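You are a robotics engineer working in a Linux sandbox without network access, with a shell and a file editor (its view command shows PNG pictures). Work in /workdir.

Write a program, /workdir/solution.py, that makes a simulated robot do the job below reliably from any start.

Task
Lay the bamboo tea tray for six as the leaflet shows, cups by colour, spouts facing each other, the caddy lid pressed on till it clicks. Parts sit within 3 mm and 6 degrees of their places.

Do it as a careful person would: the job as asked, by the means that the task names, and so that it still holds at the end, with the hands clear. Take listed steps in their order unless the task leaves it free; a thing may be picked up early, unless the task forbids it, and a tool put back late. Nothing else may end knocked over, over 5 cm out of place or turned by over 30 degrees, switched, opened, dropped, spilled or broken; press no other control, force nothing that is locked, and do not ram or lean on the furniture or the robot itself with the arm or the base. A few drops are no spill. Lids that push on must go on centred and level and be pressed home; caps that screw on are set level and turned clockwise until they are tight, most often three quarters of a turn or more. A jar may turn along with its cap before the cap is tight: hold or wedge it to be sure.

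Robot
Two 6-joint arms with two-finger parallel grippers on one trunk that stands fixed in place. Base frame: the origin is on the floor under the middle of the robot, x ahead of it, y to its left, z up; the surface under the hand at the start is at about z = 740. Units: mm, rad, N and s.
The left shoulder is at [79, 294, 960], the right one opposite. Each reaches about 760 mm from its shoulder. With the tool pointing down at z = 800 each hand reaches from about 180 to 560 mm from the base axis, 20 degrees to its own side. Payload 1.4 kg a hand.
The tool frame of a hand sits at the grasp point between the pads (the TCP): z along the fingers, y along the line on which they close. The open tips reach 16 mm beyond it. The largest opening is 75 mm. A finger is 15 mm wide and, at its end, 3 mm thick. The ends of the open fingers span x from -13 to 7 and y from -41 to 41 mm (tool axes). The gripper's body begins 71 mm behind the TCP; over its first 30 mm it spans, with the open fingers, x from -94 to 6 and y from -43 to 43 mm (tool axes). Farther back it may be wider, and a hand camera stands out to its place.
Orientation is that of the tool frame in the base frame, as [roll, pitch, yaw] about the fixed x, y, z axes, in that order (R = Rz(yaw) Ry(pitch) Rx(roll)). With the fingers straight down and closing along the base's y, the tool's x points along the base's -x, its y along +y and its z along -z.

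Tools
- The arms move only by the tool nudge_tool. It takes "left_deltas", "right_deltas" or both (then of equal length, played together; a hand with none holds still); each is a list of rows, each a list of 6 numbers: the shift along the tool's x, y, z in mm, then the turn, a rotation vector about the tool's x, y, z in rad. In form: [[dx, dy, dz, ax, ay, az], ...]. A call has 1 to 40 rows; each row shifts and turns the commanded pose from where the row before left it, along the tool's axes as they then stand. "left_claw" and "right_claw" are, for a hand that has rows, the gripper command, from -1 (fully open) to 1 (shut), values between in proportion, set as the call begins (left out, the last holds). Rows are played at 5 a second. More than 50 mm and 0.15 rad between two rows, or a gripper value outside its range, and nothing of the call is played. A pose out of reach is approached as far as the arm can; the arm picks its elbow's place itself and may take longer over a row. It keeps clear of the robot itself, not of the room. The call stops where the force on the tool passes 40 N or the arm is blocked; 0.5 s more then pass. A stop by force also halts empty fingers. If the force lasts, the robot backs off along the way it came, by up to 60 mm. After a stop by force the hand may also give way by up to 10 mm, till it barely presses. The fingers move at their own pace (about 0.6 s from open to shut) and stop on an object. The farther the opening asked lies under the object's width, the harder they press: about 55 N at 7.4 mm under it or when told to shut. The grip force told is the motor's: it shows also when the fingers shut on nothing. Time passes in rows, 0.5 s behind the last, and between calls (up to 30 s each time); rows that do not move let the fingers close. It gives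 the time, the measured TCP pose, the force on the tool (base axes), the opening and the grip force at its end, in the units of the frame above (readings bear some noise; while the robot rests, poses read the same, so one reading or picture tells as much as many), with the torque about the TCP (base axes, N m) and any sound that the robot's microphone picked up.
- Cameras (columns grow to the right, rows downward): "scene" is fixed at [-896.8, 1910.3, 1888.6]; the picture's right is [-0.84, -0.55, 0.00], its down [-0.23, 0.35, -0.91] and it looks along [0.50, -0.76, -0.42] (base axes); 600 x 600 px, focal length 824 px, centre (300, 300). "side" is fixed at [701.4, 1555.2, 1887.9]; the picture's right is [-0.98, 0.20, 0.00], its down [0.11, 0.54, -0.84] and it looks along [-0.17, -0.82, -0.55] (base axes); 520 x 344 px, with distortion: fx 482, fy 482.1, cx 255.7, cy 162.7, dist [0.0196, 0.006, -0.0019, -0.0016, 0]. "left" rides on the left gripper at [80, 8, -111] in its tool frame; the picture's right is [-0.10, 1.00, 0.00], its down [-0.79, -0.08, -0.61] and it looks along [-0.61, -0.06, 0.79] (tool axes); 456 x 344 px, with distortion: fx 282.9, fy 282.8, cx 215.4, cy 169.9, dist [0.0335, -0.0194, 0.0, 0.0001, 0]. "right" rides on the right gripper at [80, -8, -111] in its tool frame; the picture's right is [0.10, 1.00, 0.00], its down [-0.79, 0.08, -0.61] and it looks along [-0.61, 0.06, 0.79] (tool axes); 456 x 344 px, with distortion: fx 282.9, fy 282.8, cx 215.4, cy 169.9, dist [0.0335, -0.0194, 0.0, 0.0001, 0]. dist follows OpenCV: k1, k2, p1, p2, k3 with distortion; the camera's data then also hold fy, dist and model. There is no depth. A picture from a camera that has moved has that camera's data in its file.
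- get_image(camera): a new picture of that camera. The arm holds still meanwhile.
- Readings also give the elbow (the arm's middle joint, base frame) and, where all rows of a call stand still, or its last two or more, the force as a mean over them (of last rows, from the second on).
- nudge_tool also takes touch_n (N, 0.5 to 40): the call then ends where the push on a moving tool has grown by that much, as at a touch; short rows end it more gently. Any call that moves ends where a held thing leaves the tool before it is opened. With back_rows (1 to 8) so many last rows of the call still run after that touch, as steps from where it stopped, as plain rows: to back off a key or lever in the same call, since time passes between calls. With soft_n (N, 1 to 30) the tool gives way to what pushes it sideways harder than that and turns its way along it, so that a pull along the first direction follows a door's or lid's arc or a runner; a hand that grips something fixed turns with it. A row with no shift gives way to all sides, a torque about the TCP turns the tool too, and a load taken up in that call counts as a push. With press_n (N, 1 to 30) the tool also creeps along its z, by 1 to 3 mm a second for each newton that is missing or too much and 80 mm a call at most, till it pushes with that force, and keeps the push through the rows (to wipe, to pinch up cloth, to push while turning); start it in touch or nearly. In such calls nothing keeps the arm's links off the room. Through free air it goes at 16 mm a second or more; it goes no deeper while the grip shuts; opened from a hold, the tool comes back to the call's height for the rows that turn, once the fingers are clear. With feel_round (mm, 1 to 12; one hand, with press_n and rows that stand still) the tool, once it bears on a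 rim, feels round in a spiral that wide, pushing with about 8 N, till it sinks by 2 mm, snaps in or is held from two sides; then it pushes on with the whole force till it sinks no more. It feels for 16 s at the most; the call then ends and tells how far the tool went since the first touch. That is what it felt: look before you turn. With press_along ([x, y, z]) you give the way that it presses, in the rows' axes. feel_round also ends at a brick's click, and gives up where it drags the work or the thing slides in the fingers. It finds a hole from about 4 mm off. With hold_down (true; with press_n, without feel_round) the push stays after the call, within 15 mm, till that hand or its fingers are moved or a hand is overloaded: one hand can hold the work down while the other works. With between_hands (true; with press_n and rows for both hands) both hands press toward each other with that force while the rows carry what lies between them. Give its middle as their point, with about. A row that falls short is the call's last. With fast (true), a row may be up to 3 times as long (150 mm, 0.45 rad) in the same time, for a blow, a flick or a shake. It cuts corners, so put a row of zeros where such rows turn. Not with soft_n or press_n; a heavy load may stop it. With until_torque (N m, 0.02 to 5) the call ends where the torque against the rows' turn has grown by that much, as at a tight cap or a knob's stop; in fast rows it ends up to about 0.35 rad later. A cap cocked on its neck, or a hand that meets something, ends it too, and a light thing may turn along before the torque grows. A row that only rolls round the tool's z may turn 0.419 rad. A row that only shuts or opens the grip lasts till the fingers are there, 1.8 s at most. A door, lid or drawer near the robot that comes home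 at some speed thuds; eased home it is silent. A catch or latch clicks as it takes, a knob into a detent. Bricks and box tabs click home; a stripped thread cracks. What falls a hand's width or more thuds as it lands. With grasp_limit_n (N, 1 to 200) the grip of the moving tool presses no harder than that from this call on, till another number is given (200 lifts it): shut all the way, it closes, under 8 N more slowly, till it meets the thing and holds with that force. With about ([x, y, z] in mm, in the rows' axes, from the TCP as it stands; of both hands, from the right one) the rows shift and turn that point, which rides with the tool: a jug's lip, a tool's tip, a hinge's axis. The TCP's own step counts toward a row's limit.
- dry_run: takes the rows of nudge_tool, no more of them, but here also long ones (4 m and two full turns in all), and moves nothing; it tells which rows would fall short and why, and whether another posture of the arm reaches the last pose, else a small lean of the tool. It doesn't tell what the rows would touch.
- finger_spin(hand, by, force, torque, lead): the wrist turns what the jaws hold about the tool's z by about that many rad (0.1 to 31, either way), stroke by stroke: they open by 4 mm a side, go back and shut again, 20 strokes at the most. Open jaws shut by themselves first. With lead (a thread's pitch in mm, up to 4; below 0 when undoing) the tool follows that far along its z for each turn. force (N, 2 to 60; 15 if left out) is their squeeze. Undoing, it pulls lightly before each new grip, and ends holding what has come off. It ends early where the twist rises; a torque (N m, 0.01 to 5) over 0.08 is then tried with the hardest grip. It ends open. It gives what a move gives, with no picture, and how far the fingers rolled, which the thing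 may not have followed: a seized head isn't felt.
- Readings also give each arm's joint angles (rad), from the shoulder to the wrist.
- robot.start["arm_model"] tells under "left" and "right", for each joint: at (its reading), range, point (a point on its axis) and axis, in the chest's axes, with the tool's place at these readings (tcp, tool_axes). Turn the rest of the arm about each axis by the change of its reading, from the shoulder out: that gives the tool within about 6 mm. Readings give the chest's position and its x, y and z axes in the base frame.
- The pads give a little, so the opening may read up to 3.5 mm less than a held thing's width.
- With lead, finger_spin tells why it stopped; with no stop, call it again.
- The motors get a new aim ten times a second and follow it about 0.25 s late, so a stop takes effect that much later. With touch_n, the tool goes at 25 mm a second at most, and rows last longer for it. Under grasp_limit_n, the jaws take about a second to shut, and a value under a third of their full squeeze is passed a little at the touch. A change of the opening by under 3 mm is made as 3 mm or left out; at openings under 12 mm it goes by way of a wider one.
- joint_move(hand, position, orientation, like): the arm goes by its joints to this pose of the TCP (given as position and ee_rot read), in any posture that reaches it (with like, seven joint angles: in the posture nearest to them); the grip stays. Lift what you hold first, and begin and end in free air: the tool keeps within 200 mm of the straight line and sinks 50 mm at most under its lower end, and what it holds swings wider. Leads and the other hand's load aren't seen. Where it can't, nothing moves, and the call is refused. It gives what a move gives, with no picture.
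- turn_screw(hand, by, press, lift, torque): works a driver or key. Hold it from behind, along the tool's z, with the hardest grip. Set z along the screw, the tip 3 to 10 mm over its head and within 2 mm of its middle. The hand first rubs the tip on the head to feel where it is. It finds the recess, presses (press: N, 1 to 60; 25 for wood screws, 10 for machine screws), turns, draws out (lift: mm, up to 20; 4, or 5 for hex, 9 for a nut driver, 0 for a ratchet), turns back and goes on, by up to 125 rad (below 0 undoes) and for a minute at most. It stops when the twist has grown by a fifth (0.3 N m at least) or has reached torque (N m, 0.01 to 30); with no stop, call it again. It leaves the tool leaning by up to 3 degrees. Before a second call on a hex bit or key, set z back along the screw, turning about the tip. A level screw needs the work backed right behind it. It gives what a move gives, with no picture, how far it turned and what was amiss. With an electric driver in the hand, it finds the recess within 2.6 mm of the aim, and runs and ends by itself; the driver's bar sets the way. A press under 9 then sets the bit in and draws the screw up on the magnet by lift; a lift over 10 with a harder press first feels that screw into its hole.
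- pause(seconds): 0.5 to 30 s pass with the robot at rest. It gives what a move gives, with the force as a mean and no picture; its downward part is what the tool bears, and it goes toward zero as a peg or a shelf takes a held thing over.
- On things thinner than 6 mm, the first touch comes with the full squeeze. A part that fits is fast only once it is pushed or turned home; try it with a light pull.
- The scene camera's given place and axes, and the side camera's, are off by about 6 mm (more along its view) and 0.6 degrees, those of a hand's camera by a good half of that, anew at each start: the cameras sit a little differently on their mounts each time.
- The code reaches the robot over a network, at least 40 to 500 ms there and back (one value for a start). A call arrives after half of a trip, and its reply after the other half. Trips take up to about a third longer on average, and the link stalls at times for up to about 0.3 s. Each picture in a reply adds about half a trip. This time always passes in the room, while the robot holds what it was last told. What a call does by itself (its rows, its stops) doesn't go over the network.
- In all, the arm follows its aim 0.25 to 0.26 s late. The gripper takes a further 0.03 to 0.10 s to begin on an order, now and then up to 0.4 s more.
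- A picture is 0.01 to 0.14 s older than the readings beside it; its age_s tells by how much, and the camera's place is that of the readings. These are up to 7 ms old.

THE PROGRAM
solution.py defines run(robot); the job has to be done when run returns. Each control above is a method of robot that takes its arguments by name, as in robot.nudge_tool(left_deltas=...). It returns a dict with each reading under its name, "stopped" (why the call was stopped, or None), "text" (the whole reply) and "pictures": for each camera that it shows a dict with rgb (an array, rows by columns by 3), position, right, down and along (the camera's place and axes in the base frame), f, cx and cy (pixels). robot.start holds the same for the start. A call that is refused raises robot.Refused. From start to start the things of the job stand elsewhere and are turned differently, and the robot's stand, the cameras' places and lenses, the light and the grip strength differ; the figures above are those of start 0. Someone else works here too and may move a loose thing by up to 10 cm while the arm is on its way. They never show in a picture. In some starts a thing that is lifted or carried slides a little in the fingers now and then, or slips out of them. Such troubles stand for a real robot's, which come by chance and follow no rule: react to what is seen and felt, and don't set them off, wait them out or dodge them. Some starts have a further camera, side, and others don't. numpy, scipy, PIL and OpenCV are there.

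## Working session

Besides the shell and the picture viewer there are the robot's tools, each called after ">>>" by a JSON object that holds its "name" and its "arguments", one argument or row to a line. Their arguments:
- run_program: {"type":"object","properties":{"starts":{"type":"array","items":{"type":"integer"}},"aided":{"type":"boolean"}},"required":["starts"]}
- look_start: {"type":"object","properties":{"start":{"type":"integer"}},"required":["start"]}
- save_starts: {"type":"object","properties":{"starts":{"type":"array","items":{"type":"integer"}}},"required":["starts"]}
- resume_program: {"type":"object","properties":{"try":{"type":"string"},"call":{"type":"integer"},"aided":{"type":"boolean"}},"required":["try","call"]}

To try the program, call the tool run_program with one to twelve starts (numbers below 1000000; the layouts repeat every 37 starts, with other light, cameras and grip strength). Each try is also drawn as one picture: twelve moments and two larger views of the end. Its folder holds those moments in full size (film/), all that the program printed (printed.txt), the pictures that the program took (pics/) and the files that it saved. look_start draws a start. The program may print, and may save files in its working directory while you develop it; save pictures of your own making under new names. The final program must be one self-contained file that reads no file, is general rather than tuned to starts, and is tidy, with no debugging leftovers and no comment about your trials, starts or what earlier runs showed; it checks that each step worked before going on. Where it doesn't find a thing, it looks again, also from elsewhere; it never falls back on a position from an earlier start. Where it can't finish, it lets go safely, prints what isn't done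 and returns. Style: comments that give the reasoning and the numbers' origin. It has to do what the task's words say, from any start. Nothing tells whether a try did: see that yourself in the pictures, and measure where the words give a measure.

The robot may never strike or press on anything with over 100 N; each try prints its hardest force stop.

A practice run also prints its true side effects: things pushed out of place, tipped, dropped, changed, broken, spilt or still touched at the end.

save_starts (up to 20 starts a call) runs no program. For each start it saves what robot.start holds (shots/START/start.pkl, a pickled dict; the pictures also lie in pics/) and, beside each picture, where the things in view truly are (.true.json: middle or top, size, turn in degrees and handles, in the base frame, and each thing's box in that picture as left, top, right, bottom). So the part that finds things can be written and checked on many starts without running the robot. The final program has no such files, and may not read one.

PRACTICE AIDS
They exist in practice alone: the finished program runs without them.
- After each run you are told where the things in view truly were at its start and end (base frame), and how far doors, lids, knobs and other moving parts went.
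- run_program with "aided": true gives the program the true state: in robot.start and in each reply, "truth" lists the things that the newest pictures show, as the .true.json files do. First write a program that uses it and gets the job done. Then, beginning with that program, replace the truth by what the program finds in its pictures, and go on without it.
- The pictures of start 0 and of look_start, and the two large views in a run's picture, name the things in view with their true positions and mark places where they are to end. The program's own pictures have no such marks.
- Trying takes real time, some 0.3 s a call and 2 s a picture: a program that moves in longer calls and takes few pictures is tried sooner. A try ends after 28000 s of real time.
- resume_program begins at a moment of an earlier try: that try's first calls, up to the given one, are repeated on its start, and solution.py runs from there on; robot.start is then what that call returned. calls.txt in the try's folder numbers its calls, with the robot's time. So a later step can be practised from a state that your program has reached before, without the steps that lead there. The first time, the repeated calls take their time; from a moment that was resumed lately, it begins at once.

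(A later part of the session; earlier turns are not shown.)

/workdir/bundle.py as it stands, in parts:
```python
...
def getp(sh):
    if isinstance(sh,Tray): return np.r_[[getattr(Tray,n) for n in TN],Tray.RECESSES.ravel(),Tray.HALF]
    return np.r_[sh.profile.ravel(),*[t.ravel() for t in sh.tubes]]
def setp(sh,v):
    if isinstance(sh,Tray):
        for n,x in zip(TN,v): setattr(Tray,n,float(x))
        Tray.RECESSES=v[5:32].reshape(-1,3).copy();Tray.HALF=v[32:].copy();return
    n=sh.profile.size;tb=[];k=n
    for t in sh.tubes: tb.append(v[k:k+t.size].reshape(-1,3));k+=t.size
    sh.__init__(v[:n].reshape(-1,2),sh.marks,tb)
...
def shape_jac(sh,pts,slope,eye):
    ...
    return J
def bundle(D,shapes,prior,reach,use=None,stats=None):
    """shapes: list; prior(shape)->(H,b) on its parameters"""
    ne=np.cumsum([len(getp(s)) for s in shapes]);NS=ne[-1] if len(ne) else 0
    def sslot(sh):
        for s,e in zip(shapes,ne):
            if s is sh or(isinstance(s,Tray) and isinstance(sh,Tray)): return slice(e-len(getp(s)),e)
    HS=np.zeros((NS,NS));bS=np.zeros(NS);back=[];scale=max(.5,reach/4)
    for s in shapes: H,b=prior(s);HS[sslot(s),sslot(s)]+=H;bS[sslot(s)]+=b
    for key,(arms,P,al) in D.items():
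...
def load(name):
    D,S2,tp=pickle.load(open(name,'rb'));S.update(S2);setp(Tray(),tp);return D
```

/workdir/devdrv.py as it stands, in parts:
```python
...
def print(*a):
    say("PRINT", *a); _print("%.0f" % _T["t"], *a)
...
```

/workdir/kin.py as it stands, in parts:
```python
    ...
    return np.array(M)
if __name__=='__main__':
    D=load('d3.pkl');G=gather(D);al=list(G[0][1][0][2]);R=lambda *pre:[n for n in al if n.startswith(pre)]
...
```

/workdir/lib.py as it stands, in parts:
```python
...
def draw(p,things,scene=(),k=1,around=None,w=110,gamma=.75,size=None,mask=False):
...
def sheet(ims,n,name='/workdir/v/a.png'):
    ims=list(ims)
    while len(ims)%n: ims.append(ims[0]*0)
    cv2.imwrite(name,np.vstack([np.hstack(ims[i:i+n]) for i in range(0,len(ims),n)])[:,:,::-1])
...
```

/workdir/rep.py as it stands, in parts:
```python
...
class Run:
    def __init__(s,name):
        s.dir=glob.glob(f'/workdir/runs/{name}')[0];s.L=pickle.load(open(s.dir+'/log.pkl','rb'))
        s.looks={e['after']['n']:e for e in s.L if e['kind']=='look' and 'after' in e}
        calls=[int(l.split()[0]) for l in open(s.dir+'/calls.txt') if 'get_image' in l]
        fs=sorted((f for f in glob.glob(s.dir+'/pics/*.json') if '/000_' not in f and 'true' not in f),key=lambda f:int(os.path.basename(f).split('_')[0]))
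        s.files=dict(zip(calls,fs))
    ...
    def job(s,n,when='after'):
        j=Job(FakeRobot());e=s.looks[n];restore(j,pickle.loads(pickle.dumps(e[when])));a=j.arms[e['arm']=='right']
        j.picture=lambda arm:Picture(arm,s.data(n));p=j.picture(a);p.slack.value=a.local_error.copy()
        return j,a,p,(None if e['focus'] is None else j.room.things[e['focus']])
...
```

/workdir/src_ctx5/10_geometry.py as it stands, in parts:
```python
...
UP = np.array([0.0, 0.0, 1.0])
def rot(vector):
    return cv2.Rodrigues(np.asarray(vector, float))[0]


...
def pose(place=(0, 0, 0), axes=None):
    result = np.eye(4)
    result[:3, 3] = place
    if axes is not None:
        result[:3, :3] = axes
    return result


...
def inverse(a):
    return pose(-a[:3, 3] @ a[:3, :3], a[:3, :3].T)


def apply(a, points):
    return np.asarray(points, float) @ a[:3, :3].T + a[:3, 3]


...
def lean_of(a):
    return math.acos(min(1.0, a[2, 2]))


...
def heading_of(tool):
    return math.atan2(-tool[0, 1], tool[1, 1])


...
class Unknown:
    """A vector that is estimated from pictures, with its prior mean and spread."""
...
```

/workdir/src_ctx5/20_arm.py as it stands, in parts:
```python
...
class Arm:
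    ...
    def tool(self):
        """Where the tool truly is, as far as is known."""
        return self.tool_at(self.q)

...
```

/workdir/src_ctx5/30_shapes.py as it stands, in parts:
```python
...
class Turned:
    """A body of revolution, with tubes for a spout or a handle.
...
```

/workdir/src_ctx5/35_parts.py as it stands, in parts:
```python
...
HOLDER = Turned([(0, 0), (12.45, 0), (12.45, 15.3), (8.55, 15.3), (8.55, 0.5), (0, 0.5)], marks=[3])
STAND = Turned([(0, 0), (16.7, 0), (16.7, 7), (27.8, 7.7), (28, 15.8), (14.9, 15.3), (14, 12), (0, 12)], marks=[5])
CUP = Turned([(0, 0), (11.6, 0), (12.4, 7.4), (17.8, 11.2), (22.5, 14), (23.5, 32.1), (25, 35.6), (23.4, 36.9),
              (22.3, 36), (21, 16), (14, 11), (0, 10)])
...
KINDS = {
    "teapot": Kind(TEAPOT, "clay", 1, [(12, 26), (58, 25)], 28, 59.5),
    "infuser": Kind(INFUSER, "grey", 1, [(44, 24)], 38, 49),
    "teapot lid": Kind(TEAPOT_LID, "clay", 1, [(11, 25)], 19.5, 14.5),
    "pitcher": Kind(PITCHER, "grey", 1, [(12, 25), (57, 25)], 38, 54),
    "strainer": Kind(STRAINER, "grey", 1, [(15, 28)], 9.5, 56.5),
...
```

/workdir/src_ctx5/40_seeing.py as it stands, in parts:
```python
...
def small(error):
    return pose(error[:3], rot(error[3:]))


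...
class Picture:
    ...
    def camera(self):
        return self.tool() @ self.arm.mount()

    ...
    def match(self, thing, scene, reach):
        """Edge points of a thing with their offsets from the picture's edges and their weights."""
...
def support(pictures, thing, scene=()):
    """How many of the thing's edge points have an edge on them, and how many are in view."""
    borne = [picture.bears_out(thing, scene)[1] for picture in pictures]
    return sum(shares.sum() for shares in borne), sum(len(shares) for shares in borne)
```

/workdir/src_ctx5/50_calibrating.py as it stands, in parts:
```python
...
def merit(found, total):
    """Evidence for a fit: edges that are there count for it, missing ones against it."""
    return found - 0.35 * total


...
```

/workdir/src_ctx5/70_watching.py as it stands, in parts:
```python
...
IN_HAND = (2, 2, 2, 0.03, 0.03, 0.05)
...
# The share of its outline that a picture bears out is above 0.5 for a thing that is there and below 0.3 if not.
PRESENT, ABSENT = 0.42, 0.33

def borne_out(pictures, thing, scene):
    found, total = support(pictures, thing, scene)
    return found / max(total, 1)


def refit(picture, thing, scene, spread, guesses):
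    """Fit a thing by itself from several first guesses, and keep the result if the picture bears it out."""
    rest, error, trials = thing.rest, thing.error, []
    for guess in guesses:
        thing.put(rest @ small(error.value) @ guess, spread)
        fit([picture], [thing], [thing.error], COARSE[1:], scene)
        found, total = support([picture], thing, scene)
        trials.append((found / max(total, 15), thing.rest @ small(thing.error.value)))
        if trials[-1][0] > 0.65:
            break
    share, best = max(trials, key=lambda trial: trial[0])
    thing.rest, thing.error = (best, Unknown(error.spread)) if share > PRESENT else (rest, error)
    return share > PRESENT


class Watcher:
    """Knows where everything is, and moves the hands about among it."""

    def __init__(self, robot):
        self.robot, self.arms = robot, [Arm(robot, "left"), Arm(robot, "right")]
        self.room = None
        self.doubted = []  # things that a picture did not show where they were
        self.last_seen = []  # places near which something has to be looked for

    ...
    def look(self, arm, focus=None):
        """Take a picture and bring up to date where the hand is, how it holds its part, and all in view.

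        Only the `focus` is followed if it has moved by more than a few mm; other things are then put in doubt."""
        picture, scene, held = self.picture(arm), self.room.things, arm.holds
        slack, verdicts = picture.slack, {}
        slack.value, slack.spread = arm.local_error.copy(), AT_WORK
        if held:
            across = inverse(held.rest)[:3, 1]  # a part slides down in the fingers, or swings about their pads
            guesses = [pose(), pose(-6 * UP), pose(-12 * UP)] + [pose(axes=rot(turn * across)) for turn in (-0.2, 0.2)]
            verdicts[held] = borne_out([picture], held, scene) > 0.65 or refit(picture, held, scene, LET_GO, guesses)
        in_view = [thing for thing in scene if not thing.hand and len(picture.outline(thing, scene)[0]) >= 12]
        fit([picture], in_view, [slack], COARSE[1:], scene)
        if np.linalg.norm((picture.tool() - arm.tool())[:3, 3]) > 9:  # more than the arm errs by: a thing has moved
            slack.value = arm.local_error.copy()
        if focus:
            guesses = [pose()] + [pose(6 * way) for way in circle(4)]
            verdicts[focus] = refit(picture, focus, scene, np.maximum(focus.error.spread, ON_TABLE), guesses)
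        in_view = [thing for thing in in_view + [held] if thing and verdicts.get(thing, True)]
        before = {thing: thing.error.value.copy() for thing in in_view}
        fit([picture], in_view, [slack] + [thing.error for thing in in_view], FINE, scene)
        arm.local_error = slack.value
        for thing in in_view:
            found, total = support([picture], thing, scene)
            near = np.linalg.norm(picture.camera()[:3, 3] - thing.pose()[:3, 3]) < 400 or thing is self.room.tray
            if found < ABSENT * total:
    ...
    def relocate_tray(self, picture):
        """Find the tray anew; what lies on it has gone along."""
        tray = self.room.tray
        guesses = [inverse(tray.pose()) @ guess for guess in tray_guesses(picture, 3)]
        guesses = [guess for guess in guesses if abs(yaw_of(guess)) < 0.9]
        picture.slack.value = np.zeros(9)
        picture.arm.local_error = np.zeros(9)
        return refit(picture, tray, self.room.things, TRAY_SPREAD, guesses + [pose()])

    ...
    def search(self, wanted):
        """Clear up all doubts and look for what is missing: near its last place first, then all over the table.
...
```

View /workdir/v/a.png

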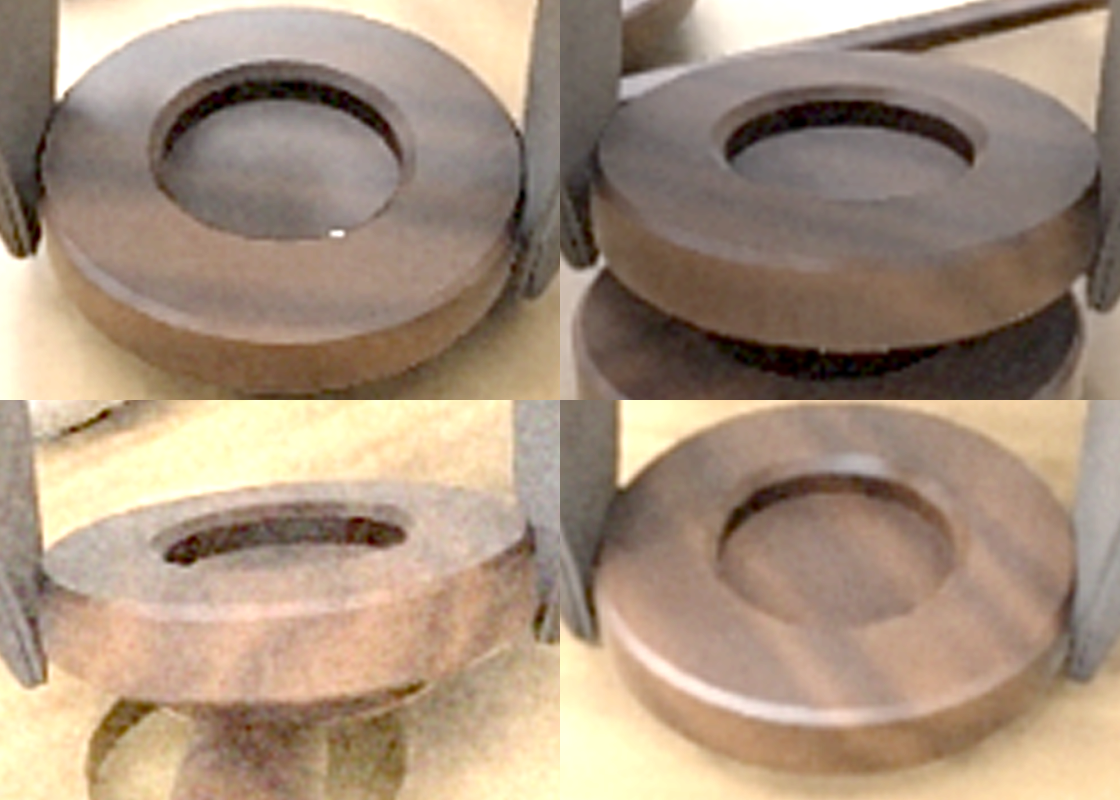

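```bash
cd /workdir && cat > hs.py <<'E'
# development: fit a shape's profile on in-hand pictures
from rep import *
_b=open('/workdir/bundle.py').read();exec(_b[_b.index('TN=['):_b.index('def bundle')])
def firsts(name,runs='015_start%d',starts=range(8),per=2):
    out=[]
    for s in starts:
        r=Run(runs%s);k=0;rest=None
        for n,e in sorted(r.looks.items()):
            ia=e['arm']=='right';h=e['before']['arms'][ia]['holds']
            if h is None or e['before']['things'][h][0]!=name: k=0;continue
            k+=1
            if k<=per:
                j,a,p,f=r.job(n,'before')
                if k==1: rest=a.holds.rest@small(a.holds.error.value)
                a.holds.put(rest,(2,2,2,.02,.02,.05));out.append((s,n,p,a.holds))
    return out
def fitshape(D,sh,spread,v0,reaches):
    for reach in reaches:
        v=getp(sh);H=np.diag(spread**-2.);b=H@(v0-v);scale=max(.5,reach/4);back=[]
        for s,n,p,t in D:
            pts,nr,off,w=p.match(t,[],reach);th=inverse(p.camera())@t.pose(p.tool());seen=apply(th,pts)
            sl=nr*p.focal/seen[:,2:];sl=np.c_[sl,-(sl*seen[:,:2]).sum(1)/seen[:,2]]@th[:3,:3]
            A=np.c_[sl@rot(t.error.value[3:]).T,np.cross(pts,sl)];B=shape_jac(sh,pts,sl,None);w=w/(1+(off/scale)**2)**2/(1.5*scale)**2
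            N=(A.T*w)@A+np.diag(t.error.spread**-2.);C=(A.T*w)@B;g=A.T@(w*off)-t.error.value/t.error.spread**2
            K=np.linalg.solve(N,np.c_[C,g]);H=H+(B.T*w)@B-C.T@K[:,:-1];b=b+B.T@(w*off)-C.T@K[:,-1];back.append((t,K))
        x=np.linalg.solve(H,b);setp(sh,v+x)
        for t,K in back: t.error.value+=K[:,-1]-K[:,:-1]@x
if __name__=='__main__':
    D=firsts('stand');print(len(D))
    STAND.__init__([(0,0),(16.7,0),(16.7,7),(28,7.7),(28,15.3),(27.3,16),(15.6,16),(14,14.4),(14,11),(0,11)],[4,7,8])
    for s,n,p,t in D: fit([p],[t],[t.error],(6,4,3,2))
    sup=np.array([borne_out([p],t,[]) for s,n,p,t in D]);print(np.percentile(sup,[5,25,50,75]))
    v0=getp(STAND);sp=np.full((10,2),.3);sp[[0,9],0]=1e-3;sp[[0,1],1]=1e-3;sp[[3,4],0]=.002;sp[6]=1e-3;sp[5,1]=1e-3;sp[7:9]=1
    G=[d for d,u in zip(D,sup) if u>.4];fitshape(G,STAND,sp.ravel(),v0,(4,3,3,2,2,2,2,2));print(STAND.profile.tolist())
    for s,n,p,t in D: fit([p],[t],[t.error],(6,4,3,2))
    sup=np.array([borne_out([p],t,[]) for s,n,p,t in D]);print(np.percentile(sup,[5,25,50,75]))
    E=np.array([t.error.value for s,n,p,t in D]);print(np.median(E,0)*[1,1,1,57,57,57],E.std(0)*[1,1,1,57,57,57])
    sheet([draw(D[i][2],[D[i][3]],around=D[i][3],w=140,size=300,gamma=.55) for i in np.argsort(sup)[[0,1,2,3,5,10,40,70]]],4)
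E
rm -f v/a.png; time python3 hs.py
```

```text
170
[0.24 0.43 0.77 0.84]
[[0.0, 0.0], [17.197161934406214, -1.7215659606786952e-05], [16.7, 7.0], [27.99965562419656, 7.19088495696098], [27.999813989361588, 15.145118397531707], [27.296710648347066, 16.000034937270804], [15.6, 16.0], [13.937201749404956, 14.622697244569702], [13.857437588430036, 11.23516820900584], [-4.717931869513059e-22, 11.0]]
[0.26 0.55 0.82 0.86]
[ 0.61 -0.11  0.57 -0.08 -0.14  0.  ] [0.97 0.83 0.97 0.52 0.52 0.  ]
real	0m8.720s
user	0m8.003s
sys	0m0.677s
```

View /workdir/v/a.png

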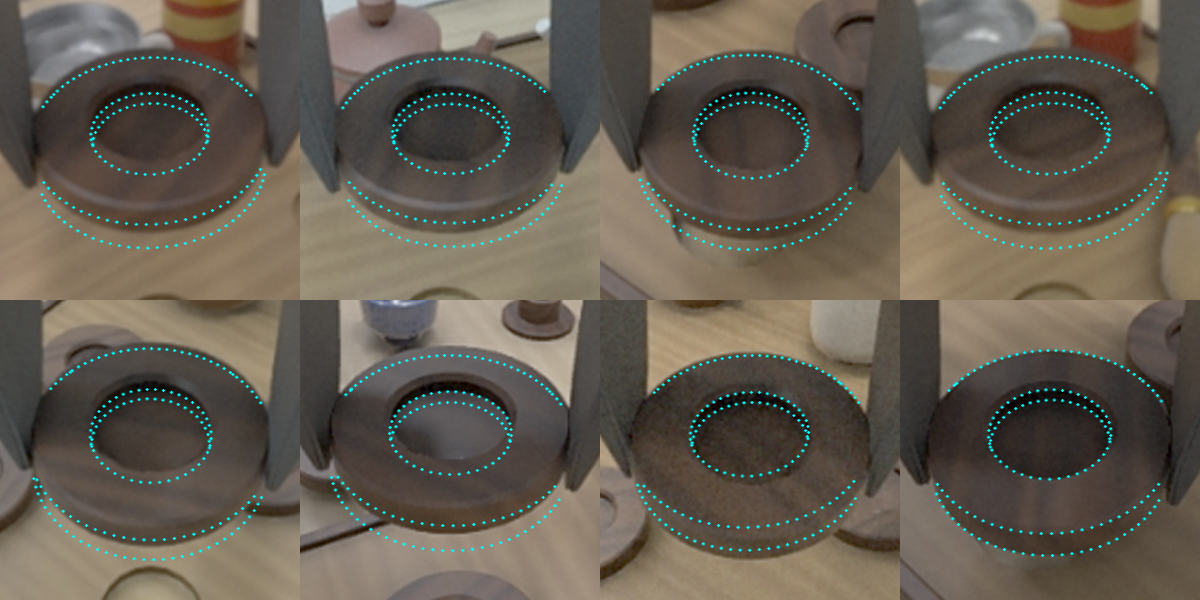

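```bash
cd /workdir && python3 - <<'E'
import re
p='src/35_parts.py';s=open(p).read()
old=s[s.index('STAND = Turned([(0, 0), (16.7'):s.index('CUP = Turned')]
s=s.replace(old,'''STAND = Turned([(0, 0), (17, 0), (17, 7), (28, 7.2), (28, 15.15), (27.3, 16), (15.6, 16), (13.9, 14.6), (13.9, 11.2),
                (0, 11.2)], marks=[4, 7, 8])
''')
open(p,'w').write(s)
p='src/70_watching.py';s=open(p).read()
old=s[s.index('def refit('):s.index('class Watcher')]
s=s.replace(old,'''def refit(pictures, thing, scene, spread, guesses, reaches=COARSE[1:]):
    """Fit a thing by itself from several first guesses, and keep the result if the pictures bear it out.

    The guesses are moves in its own frame, the likeliest first; a later one has to fit clearly better."""
    rest, error, best = thing.rest, thing.error, (-np.inf, 0, None)
    for guess in guesses:
        thing.put(rest @ small(error.value) @ guess, spread)
        fit(pictures, [thing], [thing.error], reaches, scene)
        found, total = support(pictures, thing, scene)
        if merit(found, total) > best[0] + 0.04 * total:
            best = merit(found, total), found / max(total, 15), thing.rest @ small(thing.error.value)
        if best[1] > SURE:
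            break
    thing.rest, thing.error = (best[2], Unknown(error.spread)) if best[1] > PRESENT else (rest, error)
    return best[1] > PRESENT


def refit_held(picture, part, scene):
    """A held part may have slid down in the fingers, or swung about their pads."""
    across, pads = inverse(part.rest)[:3, 1], pose((KINDS[part.name].tips + 5) * UP)
    slides = [pose(rise * UP) for rise in (0, -3, 3, -6, 6, -10, -15)]
    swings = [pads @ pose(axes=rot(turn * across)) @ inverse(pads) for turn in (-0.12, 0.12, -0.25, 0.25)]
    return refit([picture], part, scene, IN_HAND, slides + swings, COARSE[2:])


''')
s=s.replace('''PRESENT, ABSENT = 0.42, 0.33''','''SURE, PRESENT, ABSENT = 0.7, 0.42, 0.33''')
old=s[s.index('            across = inverse(held.rest)'):s.index('        in_view = [thing for thing in scene if not thing.hand')]
s=s.replace(old,'''            verdicts[held] = borne_out([picture], held, scene) > SURE or refit_held(picture, held, scene)
''')
s=s.replace('refit(picture, focus','refit([picture], focus').replace('refit(picture, tray','refit([picture], tray')
open(p,'w').write(s)
E
cat > h2.py <<'E'
# replay held looks with own tracking of the in-hand pose
from rep import *
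R=[]
for s in map(int,sys.argv[1:]):
    r=Run('015_start%d'%s);k=0
    for n,e in sorted(r.looks.items()):
        ia=e['arm']=='right';h=e['before']['arms'][ia]['holds']
        if h is None: k=0;continue
        k+=1
        if k>7: continue
        j,a,p,f=r.job(n,'before');t=a.holds
        if k>1: t.rest,t.error=keep
        h0=t.pose(np.eye(4));t0=time.time();pic=j.look(a);h1=t.pose(np.eye(4));keep=t.rest,t.error
        d=inverse(h0)@h1;seat=[x for x in j.seats if x.name==t.name and not x.part and (not x.under or x.under.part)]
        o=min(((t.pose()-x.pose(j.room.tray))[:3,3]@rot([0,0,heading_of(a.tool())]) for x in seat),key=np.linalg.norm,default=np.zeros(3)+99)
        R.append(dict(s=s,n=n,k=k,name=t.name,d=d[:3,3],turn=np.degrees(lean_of(d)),sup=borne_out([pic],t,j.room.things),ok=t not in j.doubted,o=o,lean=np.degrees(lean_of(t.pose())),dt=time.time()-t0,tilt=math.acos(-a.tool()[2,2]),
           last=r.looks.get(min([m for m in r.looks if m>n],default=0),{}).get('before',{}).get('arms',[{},{}])[ia].get('holds') is None,doubt=[x.name for x in j.doubted]))
pickle.dump(R,open('h2_%s.pkl'%sys.argv[1],'wb'))
E
cat > h3.py <<'E'
import pickle,numpy as np
np.set_printoptions(precision=2,suppress=True,linewidth=190)
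R=pickle.load(open('h2_0.pkl','rb'))+pickle.load(open('h2_1.pkl','rb'))
print(len(R),'mean time',np.mean([r['dt'] for r in R]))
for name in sorted({r['name'] for r in R}):
    A=[r for r in R if r['name']==name];sup=np.array([r['sup'] for r in A]);L=[r for r in A if r['k']>1]
    Z=np.array([r['o'] for r in A if r['last'] and abs(r['o'][2])<2.5 and np.linalg.norm(r['o'])<5]).reshape(-1,3)
    print('%-11s'%name,len(A),'sup',np.percentile(sup,[0,10,50]),'lost',sum(not r['ok'] for r in A),'jump',np.percentile([np.linalg.norm(r['d']) for r in L],[50,90,100]),np.percentile([r['turn'] for r in L],[50,90,100]),'z',len(Z),*(['%.1f±%.1f'%(np.median(Z[:,2]),Z[:,2].std())] if len(Z) else []))
print([(r['s'],r['n'],r['name'],r['k'],round(r['sup'],2),round(r['turn'])) for r in R if r['sup']<.5 or r['turn']>3.5][:40])
E
(python3 h2.py 0 2 4 6 & python3 h2.py 1 3 5 7; wait); python3 h3.py
```

```text
935 mean time 0.2835729331256234
blue cup    55 sup [0.73 0.76 0.79] lost 0 jump [0.47 0.89 1.91] [0.61 1.44 1.97] z 16 -0.3±0.8
brush       45 sup [0.27 0.66 0.72] lost 1 jump [0.79 4.86 7.6 ] [0.52 6.22 7.34] z 0
caddy       30 sup [0.71 0.75 0.79] lost 0 jump [0.19 0.28 0.32] [0.18 0.29 0.53] z 8 0.7±0.7
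caddy lid   36 sup [0.76 0.84 0.92] lost 0 jump [0.24 0.48 0.65] [0.31 1.02 1.36] z 2 2.2±0.2
green cup   64 sup [0.69 0.73 0.79] lost 0 jump [0.33 0.95 1.96] [0.52 1.56 2.62] z 15 0.0±0.8
infuser     30 sup [0.56 0.62 0.75] lost 0 jump [0.45 1.3  3.5 ] [0.22 0.82 1.79] z 0
pitcher     34 sup [0.63 0.65 0.72] lost 0 jump [0.22 0.86 5.54] [0.15 0.68 6.31] z 6 0.4±0.3
stand       450 sup [0.18 0.7  0.83] lost 15 jump [0.19 1.35 6.84] [ 0.19  4.37 17.66] z 24 0.4±0.9
strainer    32 sup [0.75 0.77 0.85] lost 0 jump [0.2  0.52 0.67] [0.11 0.59 0.83] z 7 0.5±0.9
teapot      45 sup [0.62 0.66 0.72] lost 0 jump [0.18 0.55 1.38] [0.11 0.27 2.2 ] z 3 0.5±1.0
teapot lid  61 sup [0.7  0.75 0.85] lost 0 jump [0.3  0.62 5.63] [0.39 0.73 5.64] z 12 1.7±0.5
white cup   53 sup [0.7  0.76 0.84] lost 0 jump [0.38 0.92 2.29] [0.36 0.97 1.85] z 12 0.8±0.8
[(0, 288, 'stand', 5, np.float64(0.88), 6), (0, 290, 'stand', 6, np.float64(0.87), 4), (0, 452, 'stand', 3, np.float64(0.84), 6), (0, 454, 'stand', 4, np.float64(0.85), 6), (0, 456, 'stand', 5, np.float64(0.85), 8), (0, 458, 'stand', 6, np.float64(0.75), 9), (0, 988, 'stand', 4, np.float64(0.85), 6), (2, 120, 'teapot lid', 3, np.float64(0.87), 6), (2, 500, 'brush', 1, np.float64(0.79), 7), (2, 509, 'brush', 5, np.float64(0.71), 7), (2, 513, 'brush', 7, np.float64(0.71), 5), (2, 774, 'stand', 6, np.float64(0.19), 0), (2, 830, 'stand', 3, np.float64(0.26), 0), (2, 832, 'stand', 4, np.float64(0.31), 0), (2, 834, 'stand', 5, np.float64(0.27), 0), (2, 836, 'stand', 6, np.float64(0.25), 0), (2, 838, 'stand', 7, np.float64(0.48), 16), (2, 870, 'stand', 2, np.float64(0.86), 4), (2, 949, 'stand', 3, np.float64(0.7), 16), (2, 998, 'stand', 3, np.float64(0.82), 7), (2, 1045, 'stand', 7, np.float64(0.69), 14), (2, 1137, 'stand', 3, np.float64(0.9), 8),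 (2, 1140, 'stand', 4, np.float64(0.87), 5), (2, 1207, 'stand', 1, np.float64(0.89), 4), (2, 1213, 'stand', 4, np.float64(0.84), 5), (4, 260, 'brush', 4, np.float64(0.73), 5), (4, 490, 'stand', 6, np.float64(0.18), 0), (4, 492, 'stand', 7, np.float64(0.3), 0), (4, 522, 'stand', 3, np.float64(0.83), 8), (4, 524, 'stand', 4, np.float64(0.83), 6), (4, 526, 'stand', 5, np.float64(0.79), 4), (4, 528, 'stand', 6, np.float64(0.75), 6), (4, 530, 'stand', 7, np.float64(0.64), 8), (4, 670, 'stand', 4, np.float64(0.85), 4), (4, 672, 'stand', 5, np.float64(0.86), 7), (4, 674, 'stand', 6, np.float64(0.87), 4), (4, 687, 'stand', 1, np.float64(0.82), 7), (4, 1156, 'stand', 2, np.float64(0.85), 5), (4, 1158, 'stand', 3, np.float64(0.88), 13), (4, 1216, 'stand', 6, np.float64(0.78), 9)]
```

```bash
cd /workdir && rm -f v/a.png && cat > z7.py <<'E'
from rep import *
ims=[]
for s,ns in ((0,(450,452,454,456)),(2,(828,830,832,838)),(4,(520,522,524,530))):
  r=Run(f'015_start{s}')
  for n in ns:
    n=min(r.looks,key=lambda k:abs(k-n));j,a,p,f=r.job(n);t=a.holds or f
    im=draw(p,[],j.room.things,around=t,w=170,size=300,gamma=.55);cv2.putText(im,f'{s} {n} {math.acos(-a.tool()[2,2]):.2f}',(4,14),0,.5,(255,255,0),1);ims.append(im)
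sheet(ims,4)
E
python3 z7.py; grep -E "#(44[0-9]|45[0-8]) " runs/015_start0/dev.txt | cut -c1-190
```

```text
 807.2 #440   move 12 err [0.2 2.3 0.7] turn 5 
 807.2 #441   look tool[-2.7 -0.2 -0.9] focus[ 0.4 -0.2 -0.1] sup 90/114 tray 58/81 
 809.3 #442   move 3 err [-3.1  1.  -1.5] turn 10 
 810.6 #443   move 3 err [0.6 0.6 0.5] turn 4 
 811.9 #444   move 2 err [0.6 0.3 0.1] turn 3 
 813.6 #445   grip 0 -> 54.9 force [-2.2  0.4  1.2]
 815.8 #446   move 7 err [-0.3 -0.3  0.4] turn 6 
 820.2 #447   move 18 err [ 0.3 -3.3 -0.5] turn 8 
 820.2 #448   look tool[-0.1 -0.7 -0. ] held[-1.2 -0.  -0.5][ 0.4  0.  -0. ] sup 80/113 | over seat(rad,tan,z)[ 0.7 -3.5 86.1] lean 0.5 tray 160/200 
 823.0 #449   move 6 err [-0.4  1.9  0.4] turn 8 
 823.0 #450   look tool[-0.7 -0.1 -0.3] held[-0.1  0.   0.1][-0.  -0.3  0. ] sup 81/113 | over seat(rad,tan,z)[-1.2 -4.2 20.6] lean 0.4 tray 119/150 
 823.0 #450   run-up [15.   2.1] q [ 73.4  86.2 128.8  91.    9.7 -67.5]
 826.2 #451   move 9 err [ 2.8 -3.4 17.9] turn 13 touch [ 0.3 -0.6 10.7]
 826.2 #452   look tool[-0.   0.1  1. ] held[ 0.8 -0.1  0.2][0.5 5.2 0. ] sup 74/113 | over seat(rad,tan,z)[ 2.3 -3.9 11.8] lean 4.7 tray 119/151 
 829.9 #453   move 10 err [-0.8 -2.3 17.5] turn 13 touch [-0.8 -0.7 11.6]
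 829.9 #454   look tool[ 0.  -0.1 -0. ] held[ 0.8 -0.4 -0.7][ 0.4  7.6 -0.2] sup 58/110 | over seat(rad,tan,z)[-1.3 -3.1 11.2] lean 8.0 tray 150/181 
 833.5 #455   move 10 err [-0.3 -2.3 17.7] turn 15 touch [ 0.2 -2.4 12.7]
 833.5 #456   look tool[0.1 0.  0.1] held[-1.  -0.3  1.2][-0.2  9.4  0. ] sup 57/113 | over seat(rad,tan,z)[ 1.2 -1.8 10.2] lean 9.5 tray 175/226 
 837.5 #457   move 10 err [ 4.5  1.  16.2] turn 23 touch [-0.8 -2.6  9. ]
 837.5 #458   look tool[-0.3 -0.1 -0.3] held[2.3 0.9 5.2][-0.7  4.1  0.4] sup 45/82 | over seat(rad,tan,z)[4.1 2.1 3.4] lean 3.2 tray 195/259 
```

View /workdir/v/a.png

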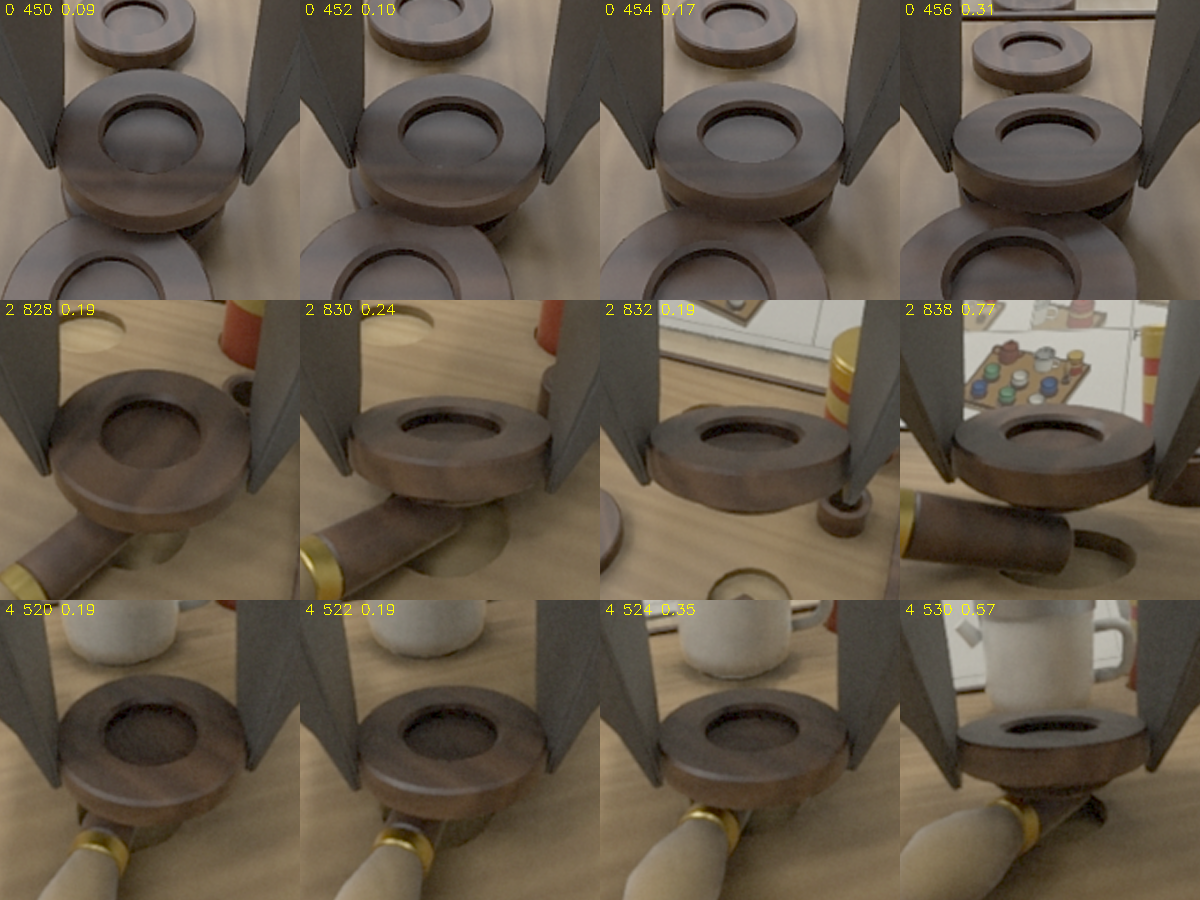

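```bash
cd /workdir && ls runs/015_start6 runs/015_start6/film | head -40; tail -c 600 runs/015_start6/printed.txt; grep -h SITS runs/015_*/dev.txt | python3 -c "
import sys,re,numpy as np
D={}
for l in sys.stdin:
    m=re.search(r'SITS (.*?) (True|False) \[(.*?)\]',l);D.setdefault((m[1],m[2]),[]).append(np.array(m[3].split(),float))
for k,v in sorted(D.items()): print(k,len(v),np.round(np.median(v,0),1),np.round(np.std(v,0),1))
"; python3 - <<'E'
import json,glob
f=glob.glob('/workdir/shots/0/pics/*.true.json')
seen={}
for x in f:
    for t in json.load(open(x))['things']: seen[t['name']]=t
for k,t in seen.items(): print(k,t['centre'],t.get('size'))
E
```

```text
runs/015_start6:
calls.txt
dev.txt
film
film.png
log.pkl
pics
printed.txt
solution.py

runs/015_start6/film:
00_0s.png
01_21s.png
02_66s.png
03_126s.png
04_156s.png
05_223s.png
06_276s.png
07_385s.png
08_483s.png
09_604s.png
10_834s.png
11_918s.png
389 Trying again, as a finger has met something.
515 Trying again, as the stand is not where it was.
918 The tray is laid.
('blue cup', 'True') 16 [-0.  -0.5  0. ] [0.5 0.5 0. ]
('brush', 'True') 4 [-0.1 -0.1  0. ] [0.1 0.1 0. ]
('caddy', 'True') 8 [0.5 0.  0. ] [0.3 0.5 0. ]
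('caddy lid', 'True') 8 [-0.3  0.   0. ] [0.2 0.2 0. ]
('green cup', 'True') 16 [ 0.2 -0.6  0. ] [0.5 0.5 0. ]
('infuser', 'True') 8 [0.8 0.2 0. ] [0.4 0.6 0. ]
('pitcher', 'True') 7 [-0.4 -0.3  0. ] [0.3 0.3 0. ]
('stand', 'False') 9 [ 1.1 -1.5  1.2] [3.8 2.1 1. ]
('stand', 'True') 49 [0.6 0.2 0. ] [0.4 0.5 0. ]
('strainer', 'False') 1 [-3.5  3.1 -0.6] [0. 0. 0.]
('strainer', 'True') 7 [-0.1  0.4  0. ] [0.4 0.2 0. ]
('teapot', 'True') 8 [-0.2 -0.2  0. ] [0.3 0.4 0. ]
('teapot lid', 'False') 8 [ 1.8 -1.2  1.6] [1.4 1.4 0.9]
('teapot lid', 'True') 8 [0.6 0.2 0. ] [0.7 0.3 0. ]
('white cup', 'True') 15 [ 0.2 -0.5  0. ] [0.5 0.3 0. ]
bamboo tea tray [410.0, -7.0, 759.0] [300.0, 276.0, 38.0]
cup stand [490.0, -218.0, 748.0] [56.0, 56.0, 17.0]
green tea cup [328.0, -315.0, 758.0] [50.0, 50.0, 36.0]
white tea cup [287.0, 294.0, 758.0] [50.0, 50.0, 36.0]
blue tea cup [465.0, 278.0, 758.0] [50.0, 50.0, 36.0]
clay teapot [425.0, 388.0, 771.0] [113.0, 60.0, 62.0]
tea infuser [308.0, 416.0, 762.0] [49.0, 49.0, 44.0]
teapot lid [581.0, 226.0, 755.0] [50.0, 50.0, 31.0]
```

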